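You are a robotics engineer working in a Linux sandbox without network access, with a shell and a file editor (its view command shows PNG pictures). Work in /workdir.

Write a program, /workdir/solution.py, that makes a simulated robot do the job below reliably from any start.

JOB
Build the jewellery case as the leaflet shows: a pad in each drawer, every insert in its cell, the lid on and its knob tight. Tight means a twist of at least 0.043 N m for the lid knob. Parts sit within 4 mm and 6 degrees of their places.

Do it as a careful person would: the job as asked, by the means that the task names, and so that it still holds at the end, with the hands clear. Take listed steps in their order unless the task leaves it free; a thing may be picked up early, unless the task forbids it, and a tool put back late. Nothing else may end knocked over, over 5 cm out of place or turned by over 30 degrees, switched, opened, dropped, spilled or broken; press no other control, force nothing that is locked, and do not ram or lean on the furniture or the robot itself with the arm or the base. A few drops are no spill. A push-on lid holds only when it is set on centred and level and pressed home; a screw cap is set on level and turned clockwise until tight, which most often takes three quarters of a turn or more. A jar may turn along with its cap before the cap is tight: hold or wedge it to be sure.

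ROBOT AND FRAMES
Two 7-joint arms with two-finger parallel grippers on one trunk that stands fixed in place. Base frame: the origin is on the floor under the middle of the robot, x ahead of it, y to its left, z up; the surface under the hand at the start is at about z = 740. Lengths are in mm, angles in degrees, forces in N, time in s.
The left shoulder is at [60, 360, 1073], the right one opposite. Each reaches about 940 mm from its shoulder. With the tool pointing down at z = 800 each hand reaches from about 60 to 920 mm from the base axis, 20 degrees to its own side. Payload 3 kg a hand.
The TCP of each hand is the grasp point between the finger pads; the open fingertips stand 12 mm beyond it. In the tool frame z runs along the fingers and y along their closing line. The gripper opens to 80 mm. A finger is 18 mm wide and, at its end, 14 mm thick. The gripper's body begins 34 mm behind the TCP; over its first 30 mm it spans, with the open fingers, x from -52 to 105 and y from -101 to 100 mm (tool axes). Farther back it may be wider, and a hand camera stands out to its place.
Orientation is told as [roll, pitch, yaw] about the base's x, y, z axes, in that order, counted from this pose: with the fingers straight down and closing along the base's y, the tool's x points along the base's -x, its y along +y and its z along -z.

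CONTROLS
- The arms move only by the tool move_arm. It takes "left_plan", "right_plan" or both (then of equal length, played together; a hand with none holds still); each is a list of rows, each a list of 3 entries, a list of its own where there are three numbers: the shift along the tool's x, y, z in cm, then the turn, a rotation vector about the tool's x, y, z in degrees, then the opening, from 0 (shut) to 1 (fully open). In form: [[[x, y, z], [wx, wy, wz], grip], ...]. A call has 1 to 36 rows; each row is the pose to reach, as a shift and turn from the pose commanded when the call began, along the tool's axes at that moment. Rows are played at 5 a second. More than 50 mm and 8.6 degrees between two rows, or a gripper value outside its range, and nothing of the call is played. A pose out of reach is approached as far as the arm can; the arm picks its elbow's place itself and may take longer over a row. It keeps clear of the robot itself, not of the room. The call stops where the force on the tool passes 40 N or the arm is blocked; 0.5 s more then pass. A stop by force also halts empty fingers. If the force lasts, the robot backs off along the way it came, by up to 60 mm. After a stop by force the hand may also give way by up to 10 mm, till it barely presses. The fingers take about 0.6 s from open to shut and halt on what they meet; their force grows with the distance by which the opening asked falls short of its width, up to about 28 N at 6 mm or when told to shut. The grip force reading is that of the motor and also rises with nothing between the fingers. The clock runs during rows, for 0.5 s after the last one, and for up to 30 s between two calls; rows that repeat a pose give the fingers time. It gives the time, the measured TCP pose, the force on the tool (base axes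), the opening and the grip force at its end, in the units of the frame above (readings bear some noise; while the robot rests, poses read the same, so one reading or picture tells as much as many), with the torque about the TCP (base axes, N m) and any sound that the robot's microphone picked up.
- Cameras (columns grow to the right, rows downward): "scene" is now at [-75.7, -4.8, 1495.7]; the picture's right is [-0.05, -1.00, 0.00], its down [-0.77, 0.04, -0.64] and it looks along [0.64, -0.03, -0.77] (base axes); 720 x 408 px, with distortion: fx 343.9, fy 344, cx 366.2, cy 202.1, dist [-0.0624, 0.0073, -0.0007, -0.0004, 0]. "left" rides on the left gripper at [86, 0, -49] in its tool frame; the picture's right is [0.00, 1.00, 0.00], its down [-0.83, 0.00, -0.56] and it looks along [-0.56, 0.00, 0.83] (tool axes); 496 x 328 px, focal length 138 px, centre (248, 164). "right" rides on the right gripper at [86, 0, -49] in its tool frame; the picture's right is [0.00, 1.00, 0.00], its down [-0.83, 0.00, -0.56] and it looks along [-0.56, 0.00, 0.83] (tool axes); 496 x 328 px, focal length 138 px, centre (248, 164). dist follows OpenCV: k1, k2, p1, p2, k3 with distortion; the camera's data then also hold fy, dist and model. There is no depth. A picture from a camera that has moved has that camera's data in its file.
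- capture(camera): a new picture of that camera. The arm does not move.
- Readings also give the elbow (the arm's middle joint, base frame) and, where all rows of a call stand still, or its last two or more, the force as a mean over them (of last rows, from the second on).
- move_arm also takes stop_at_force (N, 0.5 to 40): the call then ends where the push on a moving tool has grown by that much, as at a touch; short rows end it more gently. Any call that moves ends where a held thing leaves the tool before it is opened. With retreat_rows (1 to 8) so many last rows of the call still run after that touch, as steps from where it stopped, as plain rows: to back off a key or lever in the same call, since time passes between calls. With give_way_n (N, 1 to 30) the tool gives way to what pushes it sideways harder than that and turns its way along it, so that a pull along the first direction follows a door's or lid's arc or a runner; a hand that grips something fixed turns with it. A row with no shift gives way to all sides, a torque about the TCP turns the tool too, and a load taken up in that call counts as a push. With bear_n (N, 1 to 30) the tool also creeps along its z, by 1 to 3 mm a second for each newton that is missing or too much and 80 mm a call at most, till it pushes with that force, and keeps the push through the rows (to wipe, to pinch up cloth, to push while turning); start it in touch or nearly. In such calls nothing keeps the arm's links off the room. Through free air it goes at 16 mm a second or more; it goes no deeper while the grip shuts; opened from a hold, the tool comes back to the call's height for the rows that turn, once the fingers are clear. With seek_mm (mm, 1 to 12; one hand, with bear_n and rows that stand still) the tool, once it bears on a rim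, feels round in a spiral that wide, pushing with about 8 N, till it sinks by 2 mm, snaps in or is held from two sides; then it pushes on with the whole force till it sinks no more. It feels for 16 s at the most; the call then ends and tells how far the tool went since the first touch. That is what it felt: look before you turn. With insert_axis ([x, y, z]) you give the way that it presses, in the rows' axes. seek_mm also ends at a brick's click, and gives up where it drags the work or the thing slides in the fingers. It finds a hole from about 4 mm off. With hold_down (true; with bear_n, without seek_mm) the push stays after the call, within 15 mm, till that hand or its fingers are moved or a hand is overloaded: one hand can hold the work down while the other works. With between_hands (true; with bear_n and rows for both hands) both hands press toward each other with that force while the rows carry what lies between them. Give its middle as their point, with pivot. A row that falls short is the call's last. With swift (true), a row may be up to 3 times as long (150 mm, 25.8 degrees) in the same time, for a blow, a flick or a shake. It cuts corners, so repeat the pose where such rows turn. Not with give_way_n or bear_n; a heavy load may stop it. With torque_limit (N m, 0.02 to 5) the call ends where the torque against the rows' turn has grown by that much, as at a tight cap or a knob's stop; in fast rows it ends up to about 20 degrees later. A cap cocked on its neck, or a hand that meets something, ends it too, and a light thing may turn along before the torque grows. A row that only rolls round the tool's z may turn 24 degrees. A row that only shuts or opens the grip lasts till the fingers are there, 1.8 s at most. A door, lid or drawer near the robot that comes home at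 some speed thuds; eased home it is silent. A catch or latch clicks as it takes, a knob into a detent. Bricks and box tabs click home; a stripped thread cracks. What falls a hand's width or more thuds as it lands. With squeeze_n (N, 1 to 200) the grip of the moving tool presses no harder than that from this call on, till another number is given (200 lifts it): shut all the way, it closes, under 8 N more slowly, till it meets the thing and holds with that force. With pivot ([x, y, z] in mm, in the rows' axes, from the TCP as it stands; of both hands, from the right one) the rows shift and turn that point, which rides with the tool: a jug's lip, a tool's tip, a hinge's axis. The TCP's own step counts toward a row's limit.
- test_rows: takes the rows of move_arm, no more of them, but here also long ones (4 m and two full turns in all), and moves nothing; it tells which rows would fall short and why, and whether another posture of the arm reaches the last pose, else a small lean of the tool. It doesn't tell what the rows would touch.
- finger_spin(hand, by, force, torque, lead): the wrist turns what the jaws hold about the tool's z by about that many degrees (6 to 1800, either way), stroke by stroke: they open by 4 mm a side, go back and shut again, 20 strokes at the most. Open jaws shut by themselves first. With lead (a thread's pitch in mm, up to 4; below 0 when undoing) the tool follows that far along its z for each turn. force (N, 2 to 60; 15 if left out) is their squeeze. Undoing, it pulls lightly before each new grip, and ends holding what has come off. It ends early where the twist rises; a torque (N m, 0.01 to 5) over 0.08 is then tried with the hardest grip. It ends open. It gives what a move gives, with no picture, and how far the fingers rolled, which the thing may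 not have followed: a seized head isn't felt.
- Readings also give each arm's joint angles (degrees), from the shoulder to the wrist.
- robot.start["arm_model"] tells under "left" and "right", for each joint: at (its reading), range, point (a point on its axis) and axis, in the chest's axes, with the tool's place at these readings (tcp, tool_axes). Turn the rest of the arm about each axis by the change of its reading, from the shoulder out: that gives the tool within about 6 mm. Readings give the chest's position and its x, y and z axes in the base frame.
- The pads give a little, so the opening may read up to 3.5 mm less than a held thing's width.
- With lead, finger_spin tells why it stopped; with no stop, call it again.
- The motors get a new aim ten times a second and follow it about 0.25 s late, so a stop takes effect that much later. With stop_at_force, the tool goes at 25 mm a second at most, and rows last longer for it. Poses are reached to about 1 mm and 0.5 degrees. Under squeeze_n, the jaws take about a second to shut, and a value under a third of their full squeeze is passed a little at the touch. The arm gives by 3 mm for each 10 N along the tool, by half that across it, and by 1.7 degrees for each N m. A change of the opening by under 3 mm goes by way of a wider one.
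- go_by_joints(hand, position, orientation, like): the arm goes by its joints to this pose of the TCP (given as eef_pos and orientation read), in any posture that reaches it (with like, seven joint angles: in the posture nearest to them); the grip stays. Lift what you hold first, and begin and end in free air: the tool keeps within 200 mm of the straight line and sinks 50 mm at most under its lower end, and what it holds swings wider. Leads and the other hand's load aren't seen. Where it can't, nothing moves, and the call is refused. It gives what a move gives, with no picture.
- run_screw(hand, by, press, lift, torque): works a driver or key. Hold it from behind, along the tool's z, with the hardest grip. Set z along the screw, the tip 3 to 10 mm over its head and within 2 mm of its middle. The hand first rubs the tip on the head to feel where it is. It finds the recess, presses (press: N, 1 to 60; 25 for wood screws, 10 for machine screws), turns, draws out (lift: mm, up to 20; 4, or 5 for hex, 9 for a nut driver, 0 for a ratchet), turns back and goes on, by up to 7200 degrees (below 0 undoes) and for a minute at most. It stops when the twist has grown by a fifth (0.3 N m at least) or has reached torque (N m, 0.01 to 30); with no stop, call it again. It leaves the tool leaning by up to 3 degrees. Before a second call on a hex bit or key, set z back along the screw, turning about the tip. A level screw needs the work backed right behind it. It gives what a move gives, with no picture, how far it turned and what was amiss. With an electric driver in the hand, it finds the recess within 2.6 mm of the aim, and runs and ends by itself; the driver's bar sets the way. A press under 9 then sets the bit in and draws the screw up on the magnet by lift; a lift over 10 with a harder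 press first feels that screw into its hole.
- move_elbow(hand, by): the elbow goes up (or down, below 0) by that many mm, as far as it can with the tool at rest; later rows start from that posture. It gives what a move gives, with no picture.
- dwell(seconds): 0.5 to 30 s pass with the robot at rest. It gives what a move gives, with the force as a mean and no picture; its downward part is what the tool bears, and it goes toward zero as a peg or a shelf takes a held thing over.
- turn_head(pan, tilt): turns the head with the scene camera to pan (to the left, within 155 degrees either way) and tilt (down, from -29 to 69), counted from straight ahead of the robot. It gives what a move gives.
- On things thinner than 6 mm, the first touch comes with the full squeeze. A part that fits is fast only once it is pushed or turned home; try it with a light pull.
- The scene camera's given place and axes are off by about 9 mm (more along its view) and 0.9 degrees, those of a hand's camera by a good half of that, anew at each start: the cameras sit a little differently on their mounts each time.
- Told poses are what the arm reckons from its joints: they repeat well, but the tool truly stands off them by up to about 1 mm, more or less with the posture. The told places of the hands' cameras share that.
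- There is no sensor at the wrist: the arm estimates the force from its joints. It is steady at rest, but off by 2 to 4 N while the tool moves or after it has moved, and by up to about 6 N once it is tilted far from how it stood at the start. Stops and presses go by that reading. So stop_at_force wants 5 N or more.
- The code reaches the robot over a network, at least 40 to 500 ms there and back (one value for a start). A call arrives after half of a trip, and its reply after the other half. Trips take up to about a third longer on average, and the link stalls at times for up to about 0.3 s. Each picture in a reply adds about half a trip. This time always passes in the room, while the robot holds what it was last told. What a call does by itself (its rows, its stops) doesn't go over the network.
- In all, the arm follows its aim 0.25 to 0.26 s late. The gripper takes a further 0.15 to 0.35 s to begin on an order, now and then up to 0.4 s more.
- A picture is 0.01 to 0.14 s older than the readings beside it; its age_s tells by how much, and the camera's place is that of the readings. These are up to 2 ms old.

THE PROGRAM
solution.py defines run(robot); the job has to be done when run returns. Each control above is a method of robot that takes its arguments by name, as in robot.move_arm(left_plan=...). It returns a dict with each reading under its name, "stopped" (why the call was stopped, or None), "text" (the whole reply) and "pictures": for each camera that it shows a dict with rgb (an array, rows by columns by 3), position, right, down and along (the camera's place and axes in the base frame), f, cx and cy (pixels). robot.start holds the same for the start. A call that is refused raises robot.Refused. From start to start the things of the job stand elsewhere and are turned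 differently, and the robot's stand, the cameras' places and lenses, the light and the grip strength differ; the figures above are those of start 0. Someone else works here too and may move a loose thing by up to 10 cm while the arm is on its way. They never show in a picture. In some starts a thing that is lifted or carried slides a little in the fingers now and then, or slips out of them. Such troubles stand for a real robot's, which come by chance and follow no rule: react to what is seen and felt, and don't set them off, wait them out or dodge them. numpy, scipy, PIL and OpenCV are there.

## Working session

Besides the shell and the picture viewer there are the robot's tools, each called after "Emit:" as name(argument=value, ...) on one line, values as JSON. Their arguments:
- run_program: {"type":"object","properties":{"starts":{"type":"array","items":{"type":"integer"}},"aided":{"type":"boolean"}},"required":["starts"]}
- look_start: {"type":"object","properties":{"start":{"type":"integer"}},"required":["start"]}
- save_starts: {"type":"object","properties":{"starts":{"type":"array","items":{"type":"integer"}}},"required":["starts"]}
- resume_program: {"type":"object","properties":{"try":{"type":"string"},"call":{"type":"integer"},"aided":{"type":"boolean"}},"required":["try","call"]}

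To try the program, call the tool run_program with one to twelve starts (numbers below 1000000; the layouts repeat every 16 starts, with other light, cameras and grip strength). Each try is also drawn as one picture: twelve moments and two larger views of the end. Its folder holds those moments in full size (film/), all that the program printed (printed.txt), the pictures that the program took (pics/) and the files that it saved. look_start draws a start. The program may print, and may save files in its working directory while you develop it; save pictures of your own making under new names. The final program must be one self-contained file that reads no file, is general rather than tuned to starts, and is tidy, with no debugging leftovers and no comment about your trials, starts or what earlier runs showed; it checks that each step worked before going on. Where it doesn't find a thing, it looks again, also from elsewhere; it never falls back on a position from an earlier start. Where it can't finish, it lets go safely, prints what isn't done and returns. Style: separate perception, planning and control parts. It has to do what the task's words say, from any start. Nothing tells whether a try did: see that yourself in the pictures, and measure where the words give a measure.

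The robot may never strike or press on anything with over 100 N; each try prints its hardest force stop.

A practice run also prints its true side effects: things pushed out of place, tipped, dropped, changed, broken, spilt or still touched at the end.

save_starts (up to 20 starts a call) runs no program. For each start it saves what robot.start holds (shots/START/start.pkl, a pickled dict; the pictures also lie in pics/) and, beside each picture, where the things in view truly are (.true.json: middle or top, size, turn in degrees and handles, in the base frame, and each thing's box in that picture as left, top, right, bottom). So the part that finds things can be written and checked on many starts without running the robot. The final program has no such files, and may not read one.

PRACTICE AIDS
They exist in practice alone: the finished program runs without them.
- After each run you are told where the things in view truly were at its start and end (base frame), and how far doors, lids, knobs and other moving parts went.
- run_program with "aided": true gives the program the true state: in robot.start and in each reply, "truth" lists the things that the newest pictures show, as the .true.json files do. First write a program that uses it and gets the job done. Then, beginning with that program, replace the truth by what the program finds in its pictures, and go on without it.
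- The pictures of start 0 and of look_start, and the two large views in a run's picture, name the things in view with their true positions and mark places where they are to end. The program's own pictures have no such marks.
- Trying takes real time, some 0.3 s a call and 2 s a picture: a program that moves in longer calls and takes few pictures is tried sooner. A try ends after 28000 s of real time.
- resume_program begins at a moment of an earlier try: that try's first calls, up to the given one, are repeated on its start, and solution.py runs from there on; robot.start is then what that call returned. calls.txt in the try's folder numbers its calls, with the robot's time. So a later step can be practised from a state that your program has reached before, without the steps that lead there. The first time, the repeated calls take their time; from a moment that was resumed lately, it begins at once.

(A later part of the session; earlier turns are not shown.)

```bash
cd /workdir && cat src/60_build.py src/70_job.py
```

```text
SURVEY = [(600, 200, 960, 70, -10), (620, 130, 1020, 0, 15), (620, 400, 1020, 0, 15), (600, 250, 960, -90, 0), (600, 230, 960, -180, 10)]
BACKS = {PILLOW: (80, 50, 25, 0), DRAWER: (30, 0)}


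class Handler:
    """Moves the arms over the table, looks for things and shifts them."""

    def __init__(self, robot):
        self.bench = Bench()
        self.arms = [Arm(robot, name, self.bench) for name in ("left", "right")]
        self.planner = Planner(self.bench, self.arms)

    # ------------------------------------------------------------------------------------- moving

    def move(self, arm, goal, grip=None, rest=0):
        """Takes the tool to the goal over everything on the table."""
        for _ in range(2):
            if arm.load is not None:
                reached = arm.play(self.planner.carriage(arm, goal) + [goal] * rest)
            else:
                reached = arm.go(*(self.planner.flight(arm, goal) if self.bench.ground else [goal]), grip=grip, rest=rest)
            if reached:
                return
            note("travel failed", gap(goal, arm.pose), arm.joints, _told(arm.reply))
            if "out of reach" in arm.reply["text"]:
                arm.go(raised(arm.aim, max(0.0, TABLE_Z + 220 - arm.aim[2, 3])))
                arm.unwind()
        raise Setback(f"the {arm.name} arm didn't get there")

    def park(self, arm):
        """Takes an arm out of the other one's way, and its elbow up."""
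        if not arm.parked:
            spot = shift(600, arm.reach.side * 620, 990)
            yaw = np.clip(arm.reach.wrist_turn(arm.aim), -110, 110) + arm.reach.wrist_middle + arm.reach.bearing(spot)
            self.move(arm, tool_pose(spot[:3, 3], yaw))
            arm.parked = True
            if arm.wound_up:
                note("wound", arm.joints)
                arm.unwind()

    def travel(self, arm, goal, grip=None, rest=0):
        for other in self.arms:
            if other is not arm:
                self.park(other)
        arm.parked = False
        self.move(arm, goal, grip, rest)

    # ------------------------------------------------------------------------------------ looking

    def survey(self):
        """Finds all the parts, and which way the case faces."""
        views = []
        for arm in self.arms:
            self.park(arm)
        for arm in self.arms:
            for x, y, z, yaw, pitch in SURVEY:
                self.travel(arm, tool_pose((x, arm.reach.side * y, z), arm.reach.side * yaw, pitch), FULL_OPENING, rest=3)
                views.append(arm.look())
        missing = self.bench.take_stock(views)
        if missing:
            raise Stuck("not found: " + ", ".join(shape.name for shape in missing))
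        case = self.bench.all(CASE)[0]
        for side in (1, -1):
            if not face_case(case, views):
                views += self.side_view(case, side)
        face_case(case, views)

    def side_view(self, case, side):
        """A slanting view of one of the case's long sides, if an arm can get one."""
        space, points = Space(self.bench), hand_points(FULL_OPENING)
        for distance, yaw, arm in itertools.product((90, 50), (0, 45, -45), self.arms):
            tool = case.pose @ tool_pose((0, side * (55 + distance), 130), yaw - side * 90)
            if arm.reach.cost(tool) < np.inf and space.clearance(apply(tool, points)) > 15:
                self.travel(arm, tool, rest=3)
                return [arm.look()]
        return []

    def look_down(self, arm, tool, top, grip=None, backs=None):
        if arm.wound_up and arm.load is None:
            self.park(arm)
        self.travel(arm, self.planner.lookout(arm, tool, top, backs or (50, 25, 0)), grip, rest=3)
        return arm.look()

    def locate(self, arm, thing, view):
        """Measures a thing on the table anew. If it isn't there, it searches round about and returns False."""
        if self.bench.measure_standing(thing, view):
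            self.bench.keep_track(view, thing)
            return True
        views, vantages = [view], self.planner.vantages(arm, thing.position, 250, TABLE_Z + 130)
        while not self.bench.search(thing, views):
            if not vantages:
                self.bench.lost = thing
                raise Setback(f"the {thing.shape.name} no longer stands where it did")
            self.travel(arm, vantages.pop(0), rest=3)
            views.append(arm.look())
        return False

    def look_round(self, spot, height, top):
        """Views of a spot from several sides, by the arm that can get most of them."""
        arm, poses = max(((arm, self.planner.vantages(arm, spot, height, top)) for arm in self.arms),
                         key=lambda pair: len(pair[1]) - pair[0].parked / 2)
        views = []
        for pose in poses:
            self.travel(arm, pose, 60, rest=3)
            views.append(arm.look())
        return views

    def find_lost(self):
        """Finds the lost thing, however it lies: first from high up, in wider and wider circles, then from close by."""
        bench, thing = self.bench, self.bench.lost
        thing.ride(None)
        last = np.r_[thing.centre[:2], TABLE_Z]
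        for arm in self.arms:
            if not arm.parked:
                arm.go(raised(arm.aim, np.clip(TABLE_Z + 170 - arm.aim[2, 3], 0, 60)))
        for spot in [last] + [last + apply(turn(z=angle), (reach, 0, 0)) for reach in (200, 420) for angle in range(0, 360, 60)]:
            views = self.look_round(spot, 250, TABLE_Z + 130) if bench.ground.room_at(spot) > 0 or spot is last else []
            if views and bench.search_fallen(thing, views, spot, 160):
                top = apply(thing.pose, thing.shape.vertices)[:, 2].max()
                views = self.look_round(thing.centre, 90 + thing.shape.radius, top) + views
                if bench.search_fallen(thing, views[:5], thing.centre, 30):
                    return
        raise Stuck(f"the {thing.shape.name} is nowhere to be seen")

    # ----------------------------------------------------------------------------------- handling

    def pick(self, plan):
        """Picks the thing up. False if it turns out to stand otherwise than planned for."""
        arm, thing, grasp = plan.arm, plan.thing, plan.grasp
        expected, top = thing.pose, thing.position[2] + thing.shape.height
        view = self.look_down(arm, grasp.on(thing), top, max(grasp.opening, 40), BACKS.get(thing.shape))
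        if thing.host is not None:
            self.bench.measure(thing.host, view, ON_TABLE)
            self.bench.measure(thing, view, (2, 1, 0, 0.5, 0, 1))
        elif not self.locate(arm, thing, view):
            return False
        if not close(expected, thing.pose, 6, 8) or thing.shape is PILLOW and self.bench.lengthwise[thing] < 1.2:
            return False
        goal = grasp.on(thing)
        above = raised(goal, thing.shape.height - grasp.tips + 6)
        self.bench.misses[thing, grasp] += 1
        self.travel(arm, above, grasp.opening, rest=1)
        if arm.feel(goal[:3, 3] - arm.pose[:3, 3], 8, 5) < 2.5 and arm.take(thing, grasp):
            self.bench.misses.clear()
            return True
        note("pick failed")
        arm.go(above)
        if sum(self.bench.misses.values()) % 2 == 0:
            self.bench.lost = thing
        return False

    def stand(self, plan, rest=None):
        """Stands the held thing on the table, or sets it on the edge from which it tips to rest.

        A thing with a rest may be held otherwise than is thought; if it touches early it is let go all the same."""
        arm, thing, drop = plan.arm, plan.thing, 12 if rest is None else 25
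        self.travel(arm, raised(plan.goal @ inverse(thing.seat), drop))
        early = arm.feel(-(drop + 0.3) * UP) > 9
        if early and rest is None:
            self.bench.keep_track(self.look_down(arm, arm.aim, TABLE_Z + 40), thing)
            raise Setback(f"something is in the {thing.shape.name}'s way")
        clear = self.overhang(arm.aim, thing)
        arm.let_go(None, plan.goal if rest is None else rest, 9)
        arm.go(make_pose((clear + 12) * way_up(arm.aim)) @ arm.aim)
        if early or not stands_on_table(thing):
            self.bench.lost = thing

    @staticmethod
    def overhang(tool, thing):
        """How far the tool has to come up for its fingertips to clear a thing."""
        tips = apply(tool, [(x, 0, TIP) for x in (-9, 9)]) @ way_up(tool)
        return (apply(thing.pose, thing.shape.vertices) @ way_up(tool)).max() - tips.min()

    def carry_out(self, plan):
        """Moves a thing from one spot on the table to another. True if it was stood there."""
        if plan.grasp in SHOVES[plan.thing.shape]:
            self.shove(plan)
            return False
        picked = self.pick(plan)
        if picked:
            self.stand(plan)
        return picked

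    def set_down(self, arm, reserved):
        """Lays the held thing on a free spot near by."""
        thing = arm.load
        way = self.planner.set_down(Plan(0, arm, thing, arm.grasp, None), self.planner.free_spots(thing, reserved))
        if way is None:
            raise Stuck(f"there is no room to set the {thing.shape.name} down")
        self.stand(*way)

    def pick_fallen(self, plan):
        """Picks up a thing that doesn't stand on the table. False if the fingers don't find it."""
        arm, thing, grasp = plan.arm, plan.thing, plan.grasp
        goal = grasp.on(thing)
        up, clear, to_table = way_up(goal), self.overhang(goal, thing) + 8, 4 * lies_flat(thing)
        above = make_pose(clear * up) @ goal
        self.travel(arm, make_pose(8 * up) @ above, grasp.opening)
        arm.arrive(above, 8 * up, PAD_POINTS, 2)
        short = arm.feel(((goal - arm.pose)[:3, 3] @ up - to_table) * up, 7, 3) - to_table
        if short < 3 and arm.take(thing, grasp):
            arm.go(make_pose(12 * up) @ arm.aim, step=6)
            return True
        note("pick failed", short)
        arm.go(above)
        return False

    def turn_over(self, plan, rest):
        """Lays a fallen thing on a free spot, upright or a quarter turn nearer to it."""
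        note("turn over", plan.thing, plan.arm.name, plan.grasp.spot, "lean", 180 - tilt_of(plan.grasp.on(plan.thing)), 180 - tilt_of(plan.goal @ plan.grasp.pose), "tilt", tilt_of(plan.thing.pose), tilt_of(plan.goal), tilt_of(rest), rest[:2, 3])
        if self.pick_fallen(plan):
            self.stand(plan, rest)

    def hand_over(self, give, take):
        """Passes a flat divider from the hand that pinches it to the one that holds it upright. False if it isn't passed."""
        giver, taker, divider = give.arm, take.arm, give.thing

        def drawn_back(arm, tool):
            return shift(y=130 * arm.reach.side) @ tool @ shift(z=-50)

        if not self.pick_fallen(give):
            return False
        self.travel(giver, give.goal @ inverse(divider.seat), rest=3)
        taker.parked = False
        self.move(taker, drawn_back(taker, take.grasp.on(divider)), 24)
        taker.go(take.grasp.on(divider) @ shift(z=-30), step=20, rest=3)
        giver.play([giver.aim])
        self.bench.measure(divider, taker.look(), (4, 1.5, 0.5, 0.5, 0.5, 4), about=make_pose(give.grasp.pose[:3, 3]))
        goal = take.grasp.on(divider)
        taker.arrive(goal @ shift(z=-22), -8 * goal[:3, 2], PAD_POINTS, 3)
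        passed = taker.feel((goal - taker.pose)[:3, 3], 8, 5) < 3 and taker.take(divider, take.grasp)
        if passed:
            giver.load = None
            giver.set_grip(give.grasp.opening)
        leaver = giver if passed else taker
        leaver.go(leaver.aim @ shift(z=-25), drawn_back(leaver, leaver.aim), step=20)
        return passed

    def shove(self, plan):
        """Pushes a thing over the table with the fingertips."""
        arm, thing = plan.arm, plan.thing
        start, drop = thing.pose, thing.shape.height - plan.grasp.tips + 8
        note("shove", thing, start[:2, 3], plan.goal[:2, 3])
        self.locate(arm, thing, self.look_down(arm, plan.grasp.on(thing), TABLE_Z + thing.shape.height, 60))
        if not close(start, thing.pose, 6, 8):
            return
        self.travel(arm, raised(plan.grasp.on(thing), drop), plan.grasp.width, rest=2)
        if arm.feel(-drop * UP, 8, 5) < 2.5:
            move = plan.goal[:3, 3] - start[:3, 3]
            made = 1 - (arm.feel(move, 10, 5) + 5) / np.linalg.norm(move)
            thing.pose = make_pose(max(made, 0) * move) @ thing.pose
            arm.go(make_pose(-4 * move / np.linalg.norm(move)) @ arm.aim)
        arm.go(raised(arm.aim, drop))
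        self.locate(arm, thing, self.look_down(arm, plan.grasp.on(thing), TABLE_Z + thing.shape.height, 60))


TIGHT = 0.07      # N m; the job asks for 0.043


class Builder(Handler):
    """Does the steps of the leaflet."""

    def __init__(self, robot):
        super().__init__(robot)
        self.case, self.places, self.site, self.sited = None, [], None, False
        self.refusal = robot.Refused
        self.pressed = set()      # fallen parts that have been pressed on where they lay

    # ------------------------------------------------------------------------------------ fitting

    def inspect(self, plan, place):
        """Looks at the place from above. False if it, or the part, is no longer where the plan has it."""
        arm, host, before, seat = plan.arm, place.host, place.host.pose, plan.thing.seat
        tool = host.pose @ place.way(plan.grasp, plan.goal)[0] @ plan.grasp.pose
        view = self.look_down(arm, tool, host.position[2] + place.rim, 60, (120, 90, 60, 30) if place.shape is DRAWER else BACKS.get(host.shape))
        if host.host is not None:
            self.bench.measure(host, view, (10, 10, 0.3, 0, 0, 10))
        elif not self.locate(arm, host, view):
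            return False
        return close(before, host.pose, 10, 8) and close(seat, plan.thing.seat, 10, 8)

    def line_up(self, plan, place):
        """Holds the part just over its place, corrected by a look at both from close by. False if the place has moved."""
        arm, thing, host = plan.arm, plan.thing, place.host

        def entry():
            return host.pose @ place.way(plan.grasp, plan.goal)[0] @ inverse(thing.seat)

        self.travel(arm, raised(entry(), 5), rest=3)
        view = arm.look()
        if place.shape is not PILLOW:
            self.bench.measure_held(thing, view)
        if not self.bench.measure(host, view, (1, 1, 0.03, 0, 0, 0.5), (4, 2.5, 1.5)):
            if not self.inspect(plan, place):
                return False
            self.travel(arm, raised(entry(), 5))
        return arm.arrive(entry(), 10 * UP, apply(thing.seat, thing.shape.vertices))

    def lower_in(self, plan, place):
        """Lowers the part into its place, feeling round if it meets the rim. True if it got in."""
        arm, thing, host = plan.arm, plan.thing, place.host
        _, inside, release = (host.pose @ pose for pose in place.way(plan.grasp, plan.goal))
        allowed = 8 if place.shape in DIVIDERS else 2

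        def short():
            return thing.position[2] - inside[2, 3]

        arm.feel(-(short() + (0 if place.shape in DROPPED_IN else 3)) * UP, 7, 2.5)
        if short() > allowed and place.shape is not ROLL:
            arm.press(8, seek_mm=2.5)
        note("short", short())
        if short() > allowed:
            return False
        start, move = arm.pose, (release - inside)[:3, 3]
        for _ in range(2 * bool(place.off_wall)):
            rest = move * (1 - (arm.pose - start)[:3, 3] @ move / (move @ move))
            arm.go(make_pose(rest) @ arm.aim, rest=2)
            note("sideways", move, (arm.pose - start)[:3, 3])
        return True

    def press_down(self, arm, place, thing, clear):
        """Presses on a part with the shut fingertips, from that height. True if it is as low as it belongs."""
        top = thing.position + place.host.pose[:3, :3] @ (0, 1.5 * place.off_wall, thing.shape.height - 2 * (thing.shape is PILLOW))
        touch = self.planner.pressing_pose(arm, thing, top)
        arm.go(raised(arm.aim, clear + TIP - arm.aim[2, 3]))
        if touch is None:
            return True
        arm.go(raised(touch, clear - top[2]), grip=0, rest=4)
        for force in (7, 12):
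            arm.feel((touch[2, 3] - 3 - arm.pose[2, 3]) * UP, force, 3)
            excess = arm.pose[2, 3] - touch[2, 3]
            if excess < 1.6:
                break
        note("excess", thing, excess)
        arm.go(raised(arm.aim, clear + TIP - arm.aim[2, 3]))
        if excess > 2.6:
            thing.ride(None)
            self.bench.lost = thing
        return excess <= 2.6

    def fit_insert(self, plan, place):
        arm, thing = plan.arm, plan.thing
        if not (self.line_up(plan, place) and self.lower_in(plan, place)):
            return False
        if place.shape is LID:
            arm.press(15)
        top = thing.position[2] + thing.shape.height
        arm.let_go(place.host, plan.goal)
        if place.shape in DIVIDERS:
            arm.go(raised(arm.aim, 30))
            return True
        return self.press_down(arm, place, thing, top + 6)

    def fit_knob(self, plan, place):
        return self.line_up(plan, place) and self.lower_in(plan, place) and self.tighten(plan.arm, plan.thing, place)

    def tighten(self, arm, knob, place):
        """Turns the knob that sits on the stud between the fingers. True if it is tight and all the way down."""
        centre, top = arm.pose[:3, 3], knob.position[2] + KNOB.height
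        knob.host, knob.seat, arm.load = place.host, shift(z=KNOB_HOME), None
        for _ in range(8):
            tight = arm.spin(360, TIGHT)
            arm.go(make_pose(centre, arm.aim[:3, :3]), rest=2)
            tight = tight and arm.spin(90, TIGHT)
            if tight:
                break
        else:
            self.bench.lost = knob
        return self.press_down(arm, place, knob, top + 6) and tight

    def start_drawer(self, plan, place):
        """Slides the drawer into its bay as far as the hand can go."""
        arm, drawer, case = plan.arm, plan.thing, place.host
        way = [case.pose @ pose @ inverse(drawer.seat) for pose in place.way(plan.grasp, plan.goal)]
        arm.go(raised(arm.aim, BAY_FLOOR + 1.4))
        arm.arrive(way[0], -8 * case.pose[:3, 1], apply(drawer.seat, DRAWER.vertices))
        rows = [between(a, b, k / count) for a, b, count in zip(way, way[1:], (4, 2, 5, 5)) for k in range(1, count + 1)]
        arm.play([arm.aim @ inverse(way[0]) @ row for row in rows], stop_at_force=10)
        self.leave_drawer(arm, place)

    def leave_drawer(self, arm, place):
        note("drawer in", (inverse(place.host.pose) @ arm.load.pose)[:3, 3], arm.force, arm.reply["stopped"])
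        place.begun = arm.load
        arm.let_go(place.host, place.drawn(place.stands_out(arm.load.pose)))
        arm.go(raised(arm.aim, 22))

    def drawer_out(self, arm, place):
        """Looks by how much a drawer stands out of the bay; infinite if there is none in it."""
        case = place.host
        front = case.pose @ tool_pose((place.seat[0, 3], -CASE_SIZE[1] / 2, 0), 90)
        view = self.look_down(arm, front, TABLE_Z + CASE_SIZE[2], 60, (30, 0))
        if not self.locate(arm, case, view):
            raise Setback("the case has moved")
        return drawer_overhang(view, lambda out: case.pose @ place.drawn(out))

    def slide_drawer(self, arm, drawer, place):
        """Takes a drawer by its front, levels it and slides it on till the hand comes to the case."""
        goal = DRAWER_FRONT_GRASP.on(drawer)
        self.travel(arm, raised(goal, 18), DRAWER_FRONT_GRASP.opening, rest=1)
        if arm.feel(goal[:3, 3] - arm.pose[:3, 3], 8, 5) > 2.5 or not arm.take(drawer, DRAWER_FRONT_GRASP):
            arm.go(raised(arm.aim, 22))
            return
        outs = np.linspace(place.stands_out(drawer.pose), 31, 12)
        rows = [place.host.pose @ shift(0, -out, 1) @ place.seat @ inverse(drawer.seat) for out in outs]
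        arm.play(rows[:1] + rows, stop_at_force=10)
        self.leave_drawer(arm, place)

    def push_drawer(self, arm, drawer, distance):
        """Pushes on the drawer's front, over its knob, with the shut fingertips."""
        touch = drawer.pose @ tool_pose((0, -DRAWER_SIZE[1] / 2 - 10.6, 22.5 + TIP), 90, -8)
        inward = drawer.pose[:3, 1]
        self.travel(arm, raised(make_pose(-10 * inward) @ touch, 15), 0, rest=2)
        arm.feel(-15 * UP, 7, 5)
        short = arm.feel((10 + distance + 2) * inward, 10, 5)
        drawer.pose = make_pose((distance + 2 - short) * inward) @ drawer.pose
        arm.go(make_pose(-12 * inward) @ arm.aim)

    def shut_drawer(self, place):
        """Brings a drawer home that has been started into its bay."""
        drawer = place.begun
        arm = min(self.arms, key=lambda arm: arm.reach.cost(DRAWER_FRONT_GRASP.on(drawer)) + 2 * arm.parked)
        for tolerance in (1.6, 1.6, 1.6, 2.1, 2.6, 3.1):
            out = self.drawer_out(arm, place)
            note("out", out)
            if out < tolerance:
                drawer.seat, place.part, place.begun = place.seat, drawer, None
                return
            if out > DRAWER_SIZE[1] - 12:
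                drawer.ride(None)
                self.bench.lost, place.begun = drawer, None
                return
            drawer.seat = place.drawn(out)
            if out > 45:
                self.slide_drawer(arm, drawer, place)
            else:
                self.push_drawer(arm, drawer, out)
        raise Stuck("a drawer jams in its bay")

    # ------------------------------------------------------------------------------------- the job

    def open_places(self):
        return [place for place in self.places if place.part is None]

    def needs_lane(self):
        return any(place.shape is DRAWER for place in self.open_places())

    def reserved(self):
        """The room that must stay free round the case."""
        site = self.case.pose if self.site is None else self.site
        return [Thing(CASE_ROOM, site)] + [Thing(LANE, site)] * self.needs_lane()

    def make_way(self, thing):
        """One step toward having a thing at a free spot, best at one from which it can be taken to its place later."""
        case, planner, reserved = self.case, self.planner, self.reserved()
        place = next(place for place in self.open_places() if place.shape is thing.shape)

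        def onward():
            start, case.pose = case.pose, case.pose if self.site is None else self.site
            plan = planner.direct(thing, place)
            case.pose = start
            return cost_of(plan)

        plan = planner.move_aside(thing, reserved, onward) or planner.move_aside(thing, reserved) or planner.shove_free(thing)
        note("aside", thing, plan and (plan.cost, plan.arm.name, plan.goal[:2, 3]))
        if plan is None:
            self.make_room(thing)
        else:
            self.carry_out(plan)

    def make_room(self, thing):
        """Gets a neighbour away from a thing that the hand can't get at."""
        plan = self.planner.room_for(thing, self.reserved(), self.open_places())
        note("room", thing, plan and (plan.thing, plan.cost, plan.arm.name, plan.goal[:2, 3]))
        if plan is None:
            raise Stuck(f"the {thing.shape.name} can't be taken hold of")
        self.carry_out(plan)

    def set_up_case(self):
        """One step toward having the case at a site where it can be filled."""
        case, planner = self.case, self.planner
        if self.site is None:
            self.site = planner.site(case, self.open_places(), self.needs_lane())
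        if self.site is None:
            raise Stuck("there is no room for the case")
        for thing in planner.in_the_way(case, self.site):
            return self.make_way(thing)
        site, self.site = self.site, None
        self.sited = close(site, case.pose, 5, 4)
        if not self.sited:
            plan = planner.put_down(planner.picks(case, MOVING_GRASPS[CASE]), site, Space(self.bench, [case]))
            self.sited = plan is not None and self.carry_out(plan)

    def fill(self, place):
        """One step toward having a part in the place."""
        if place.host is self.case and not self.planner.stands_well(self.case, place):
            self.sited = False
            return
        spare = [thing for thing in self.bench.all(place.shape) if thing.host is None or thing.host.shape is RACK]
        spare = [thing for thing in spare if place.is_ready_for(thing)] or spare
        in_lane = self.planner.in_lane(self.case, self.case.pose) if place.shape is DRAWER else []
        spare = [thing for thing in spare if thing in in_lane] or spare
        plan = cheapest(self.planner.direct(thing, place) for thing in spare)
        note("fill", place.name, plan and (plan.cost, plan.arm.name, plan.thing.position))
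        blockers = [thing for thing in in_lane if plan is None or thing is not plan.thing]
        if blockers or plan is None:
            self.make_way(min(blockers or spare, key=place.is_ready_for))
        elif not place.is_ready_for(plan.thing):
            self.carry_out(plan)
        elif self.inspect(plan, place) and self.pick(plan):
            if {DRAWER: self.start_drawer, KNOB: self.fit_knob}.get(place.shape, self.fit_insert)(plan, place):
                place.part = plan.thing

    def recover(self):
        """Finds the lost thing. Unless it stands on the table or lies where it belongs, takes one step toward that."""
        bench, thing = self.bench, self.bench.lost
        self.find_lost()
        places = [place for place in self.open_places() if place.shape is thing.shape]
        seats = [(place, place.seat_of(thing)) for place in places if place.seat_of(thing) is not None]
        racked = [(rack, seat) for rack in bench.all(RACK) for shape, seat in RACK_SEATS
                  if shape is thing.shape and tilt_of(thing.pose) < 12 and mismatch(shape, rack.pose @ seat, thing.pose) < 8]
        bench.lost = None
        if seats and thing not in self.pressed:
            place, thing.seat = seats[0]
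            thing.host = place.host
            self.settle(place, thing)
        elif racked:
            thing.ride(racked[0][0])
        elif not stands_on_table(thing):
            bench.lost = thing
            self.pressed.discard(thing)
            self.right(thing, places)

    def right(self, thing, places):
        """One step toward having a fallen thing upright on the table or, if it is a flat divider, in its place."""
        passing = self.planner.hand_over(thing, places[0]) if lies_flat(thing) else None
        way = None if passing else self.planner.turn_over(thing, self.reserved())
        if way is not None:
            self.turn_over(*way)
        elif passing is None:
            self.make_room(thing)
        elif self.hand_over(*passing):
            self.bench.lost = None
            if self.fit_insert(passing[1], places[0]):
                places[0].part = thing

    def settle(self, place, thing):
        """Goes on with a part that has fallen into its place."""
        if thing.shape is DRAWER:
            place.begun = thing
            return
        plan = self.planner.service(place)
        if plan is None:
            raise Stuck(f"{place.name} is out of reach")
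        self.pressed.add(thing)
        thing.seat, clear = plan.goal, place.host.position[2] + place.rim + thing.shape.height + 6
        arm, tool = plan.arm, plan.grasp.on(thing)
        self.travel(arm, raised(tool, clear + TIP - tool[2, 3]), plan.grasp.opening * (thing.shape is KNOB), rest=2)
        if thing.shape is KNOB:
            arm.feel(tool[:3, 3] - arm.pose[:3, 3], 8, 5)
        if self.tighten(arm, thing, place) if thing.shape is KNOB else self.press_down(arm, place, thing, clear):
            place.part = thing

    def step(self, place):
        for arm in self.arms:
            if arm.load is not None:
                return self.set_down(arm, self.reserved())
        if self.bench.lost is not None:
            return self.recover()
        if place.begun is not None:
            return self.shut_drawer(place)
        return self.fill(place) if self.sited else self.set_up_case()

    def build(self):
        if self.case is None:
            self.survey()
            self.case = self.bench.all(CASE)[0]
            self.places = leaflet_places(self.case, self.bench.all(DRAWER), self.bench.all(LID)[0])
            checkpoint(self)
        while self.open_places():
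            place = self.open_places()[0]
            for _ in range(30):
                try:
                    self.step(place)
                except (Setback, self.refusal) as why:
                    note("SETBACK", why)
                checkpoint(self)
                if place.part is not None:
                    break
            else:
                raise Stuck(f"{place.name} doesn't go in")

    def withdraw(self):
        """Lays down whatever is still held, and takes the hands clear."""
        for arm in self.arms:
            with contextlib.suppress(Setback, Stuck, self.refusal):
                if arm.load is not None:
                    self.set_down(arm, [])
            with contextlib.suppress(Setback, self.refusal):
                if arm.load is not None:
                    arm.feel((TABLE_Z - arm.aim[2, 3]) * UP, 7, 5)
                    arm.let_go(None, arm.load.pose)
        for arm in self.arms:
            with contextlib.suppress(Setback, self.refusal):
                self.park(arm)


def run(robot):
    builder = Builder(robot)
    try:
        builder.build()
        print("The jewellery case is built.")
    except (Setback, Stuck, robot.Refused) as why:
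        undone = [place.name for place in builder.open_places()] or ["everything"]
        print(f"Stopped, because {why}. Not done: {', '.join(undone)}.")
    finally:
        builder.withdraw()
```

```bash
cd /workdir && cat lg.sh; W=230 ./lg.sh 022_start44 385 445 "JOINTS" | head -40; echo ------; W=230 ./lg.sh 022_start45 575 625 JOINTS | head -40; echo -----;  W=230 ./lg.sh 022_start48 748 830 JOINTS | head -40
```

```text
#!/bin/bash
# lg.sh run [from-call] [to-call] [exclude-regex]
awk -v a=${2:-0} -v b=${3:-9999} '{c=substr($1,2)+0; if(substr($1,1,1)=="[" && c>=a && c<=b) print}' /workdir/runs/$1/log.txt | grep -v "CHECKPOINT\|${4:-arrive}" | sed 's/  */ /g; s/\[ /[/g; s/ \]/]/g; s/-0\. /0 /g; s/ 0\. / 0 /g;s/ 0\. / 0 /g; s/^\[\([0-9]*\) [0-9]*\]/\1/' | cut -c1-${W:-150}
385 standing case 0.95 [0.21 -0.13 0 0 0 0.04] v94
385 out 1.50
385 fill the long divider (0.00,left,[596.87 450.59 745.])
387 standing case 0.97 [-0.52 0.65 0 0 0 0.23] v95
390 measure rack 0.81 [0.18 -0.23 0 0 0 0.04] v96
390 measure long divider 0.87 [0. -0.42 0 0.05 0 -0.17] v96
392 feel [-0.2 -0.65 -20.4] [0.2 -0.1 -19.5] [0.9 0.2 0.8] False
393 grip long divider 1.60 2.40 44.20
394 FORCED long divider 20 33 [541.17 47.57 820.6]
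395 DROPPED long divider [541.57 47.99 818.7] 0.00
395 SETBACK the long divider slipped out of the fingers
404 fallen 59.70 0.41 ([547.39 47.79 792.6],0.00)
412 fallen 84.27 0.40 ([517.51 44.51 792.6],180.00)
412 FOUND long divider [517.51 44.51 792.6] 180.00 true ((541.00,47.00,793.00),0)
412 options 717 (6.70,6.70,6.70)
412 turn over long divider left [0. 0 -4.57] lean 15.00 38.00 tilt 180.00 139.57 90.00 [677. 242.12]
415 arrive [0.32 0.33 0.39]
416 feel [0. 0 -26.95] [0.5 -0.6 -27.] [0.7 0.4 0.3] False
417 grip long divider 1.90 2.40 43.80
420 feel [0 0 -25.3] [0.4 -0.1 -25.4] [-0.7 -0.7 -0.1] False
421 SOUND heard: thud
431 fallen -1.22 0.07 ([598.28 445.18 751.4],11.81)
436 fallen -33.00 0.00 ([670. 230. 741.2],90.00)
444 fallen -18.00 0.10 ([597.17 449.1 757.91],1.18)
------
576 feel [-0.09 -0.42 -24.6] [0.3 -0.8 -24.6] [1.5 0.9 0.8] False
578 grip watch pillow 33.30 46.30 3.30
578 FORCED watch pillow 25 31 [637.75 -81.33 820.6]
579 DROPPED watch pillow [644.83 -51.91 820.4] 0.00
579 SETBACK the watch pillow slipped out of the fingers
588 fallen 0.57 [621.07 -108.42 764.91] 76.02
596 fallen 0.48 [620.56 -108.62 764.67] 74.84
596 FOUND watch pillow [620.56 -108.62 764.67] 74.84 true ((621.00,-114.00,764.00),90)
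596 options 171 (2.10,2.20,2.30)
596 turn over watch pillow right [0. 0 -2.15] lean 38.01 51.16 tilt 74.84 164.00 180.00 [625. -220.]
598 arrive [0.28 0.79 0.23]
599 arrive [0.19 0.47 0.19]
600 feel [0.65 0.03 -34.88] [1.2 -0.4 -34.6] [2.2 0 1.7] False
602 grip watch pillow 33.10 46.30 5.30
605 feel [0 0 -25.3] [0.3 -0.2 -25.7] [0.4 1.9 0.5] False
606 SOUND heard: thud
616 fallen 0.20 [797.95 -162.79 782.8] 99.27
624 fallen 0.10 [776.98 -181.27 777.69] 90.43
-----
748 feel [0.73 0.42 -15.4] [0.7 0.4 -14.9] [0.2 2.1 -0.1] False
749 grip stud pad 45.40 45.70 35.60
749 FORCED stud pad 18 28 [572.37 -139.25 820.7]
750 DROPPED stud pad [576.44 -102.13 819.8] 0.00
750 SETBACK the stud pad slipped out of the fingers
759 fallen 64.07 1.00 ([583.76 -207.2 747.9],180.00)
767 fallen 145.87 1.00 ([583.86 -206.93 747.9],0.00)
767 FOUND stud pad [583.86 -206.93 747.9] 180.00 true ((584.00,-207.00,748.00),180)
767 options 115 (6.50,6.60,6.70)
767 turn over stud pad right [0. 0 -5.9] lean 25.00 57.00 tilt 180.00 98.00 90.00 [475. 117.9]
769 arrive [0.68 0.28 0.53]
770 arrive [0.38 0.18 0.13]
771 feel [0 0 -21.92] [-0.5 -0.1 -21.9] [-2.6 0.8 -0.3] False
772 grip stud pad 45.40 45.70 36.20
775 feel [0 0 -25.3] [-0.1 0.8 -24.6] [-0.2 2. -0.2] False
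786 fallen 65.88 1.00 ([476.09 8.99 763.95],90.00)
794 fallen 139.43 1.00 ([475.78 9.25 763.95],90.00)
794 FOUND stud pad [475.78 9.25 763.95] 90.00 true ((475.00,9.00,764.00),90)
794 options 1215 (2.20,2.20,2.20)
794 turn over stud pad right [0. 0 2.] lean 0.00 58.00 tilt 90.00 32.00 0.00 [475. 125.]
796 arrive [0.78 1.15 0.01]
797 arrive [0.2 0.47 0.21]
798 feel [0 0 -30.15] [0.1 0.6 -30.3] [-1.4 2.2 1.1] False
799 grip stud pad 45.70 45.70 35.70
802 feel [0 0 -25.3] [0.4 -0.3 -24.3] [1. 1.1 5.5] False
813 fallen -22.00 0.00 ([475. 125. 747.9],0.00)
814 wound (-91.30,39.60,75.80,110.80,-42.50,65.00,-127.50)
815 unwound right (-30.70,13.60,5.30,113.20,-1.80,53.30,-153.80)
823 fallen -25.50 0.00 ([475. 125. 747.9],0.00)
```

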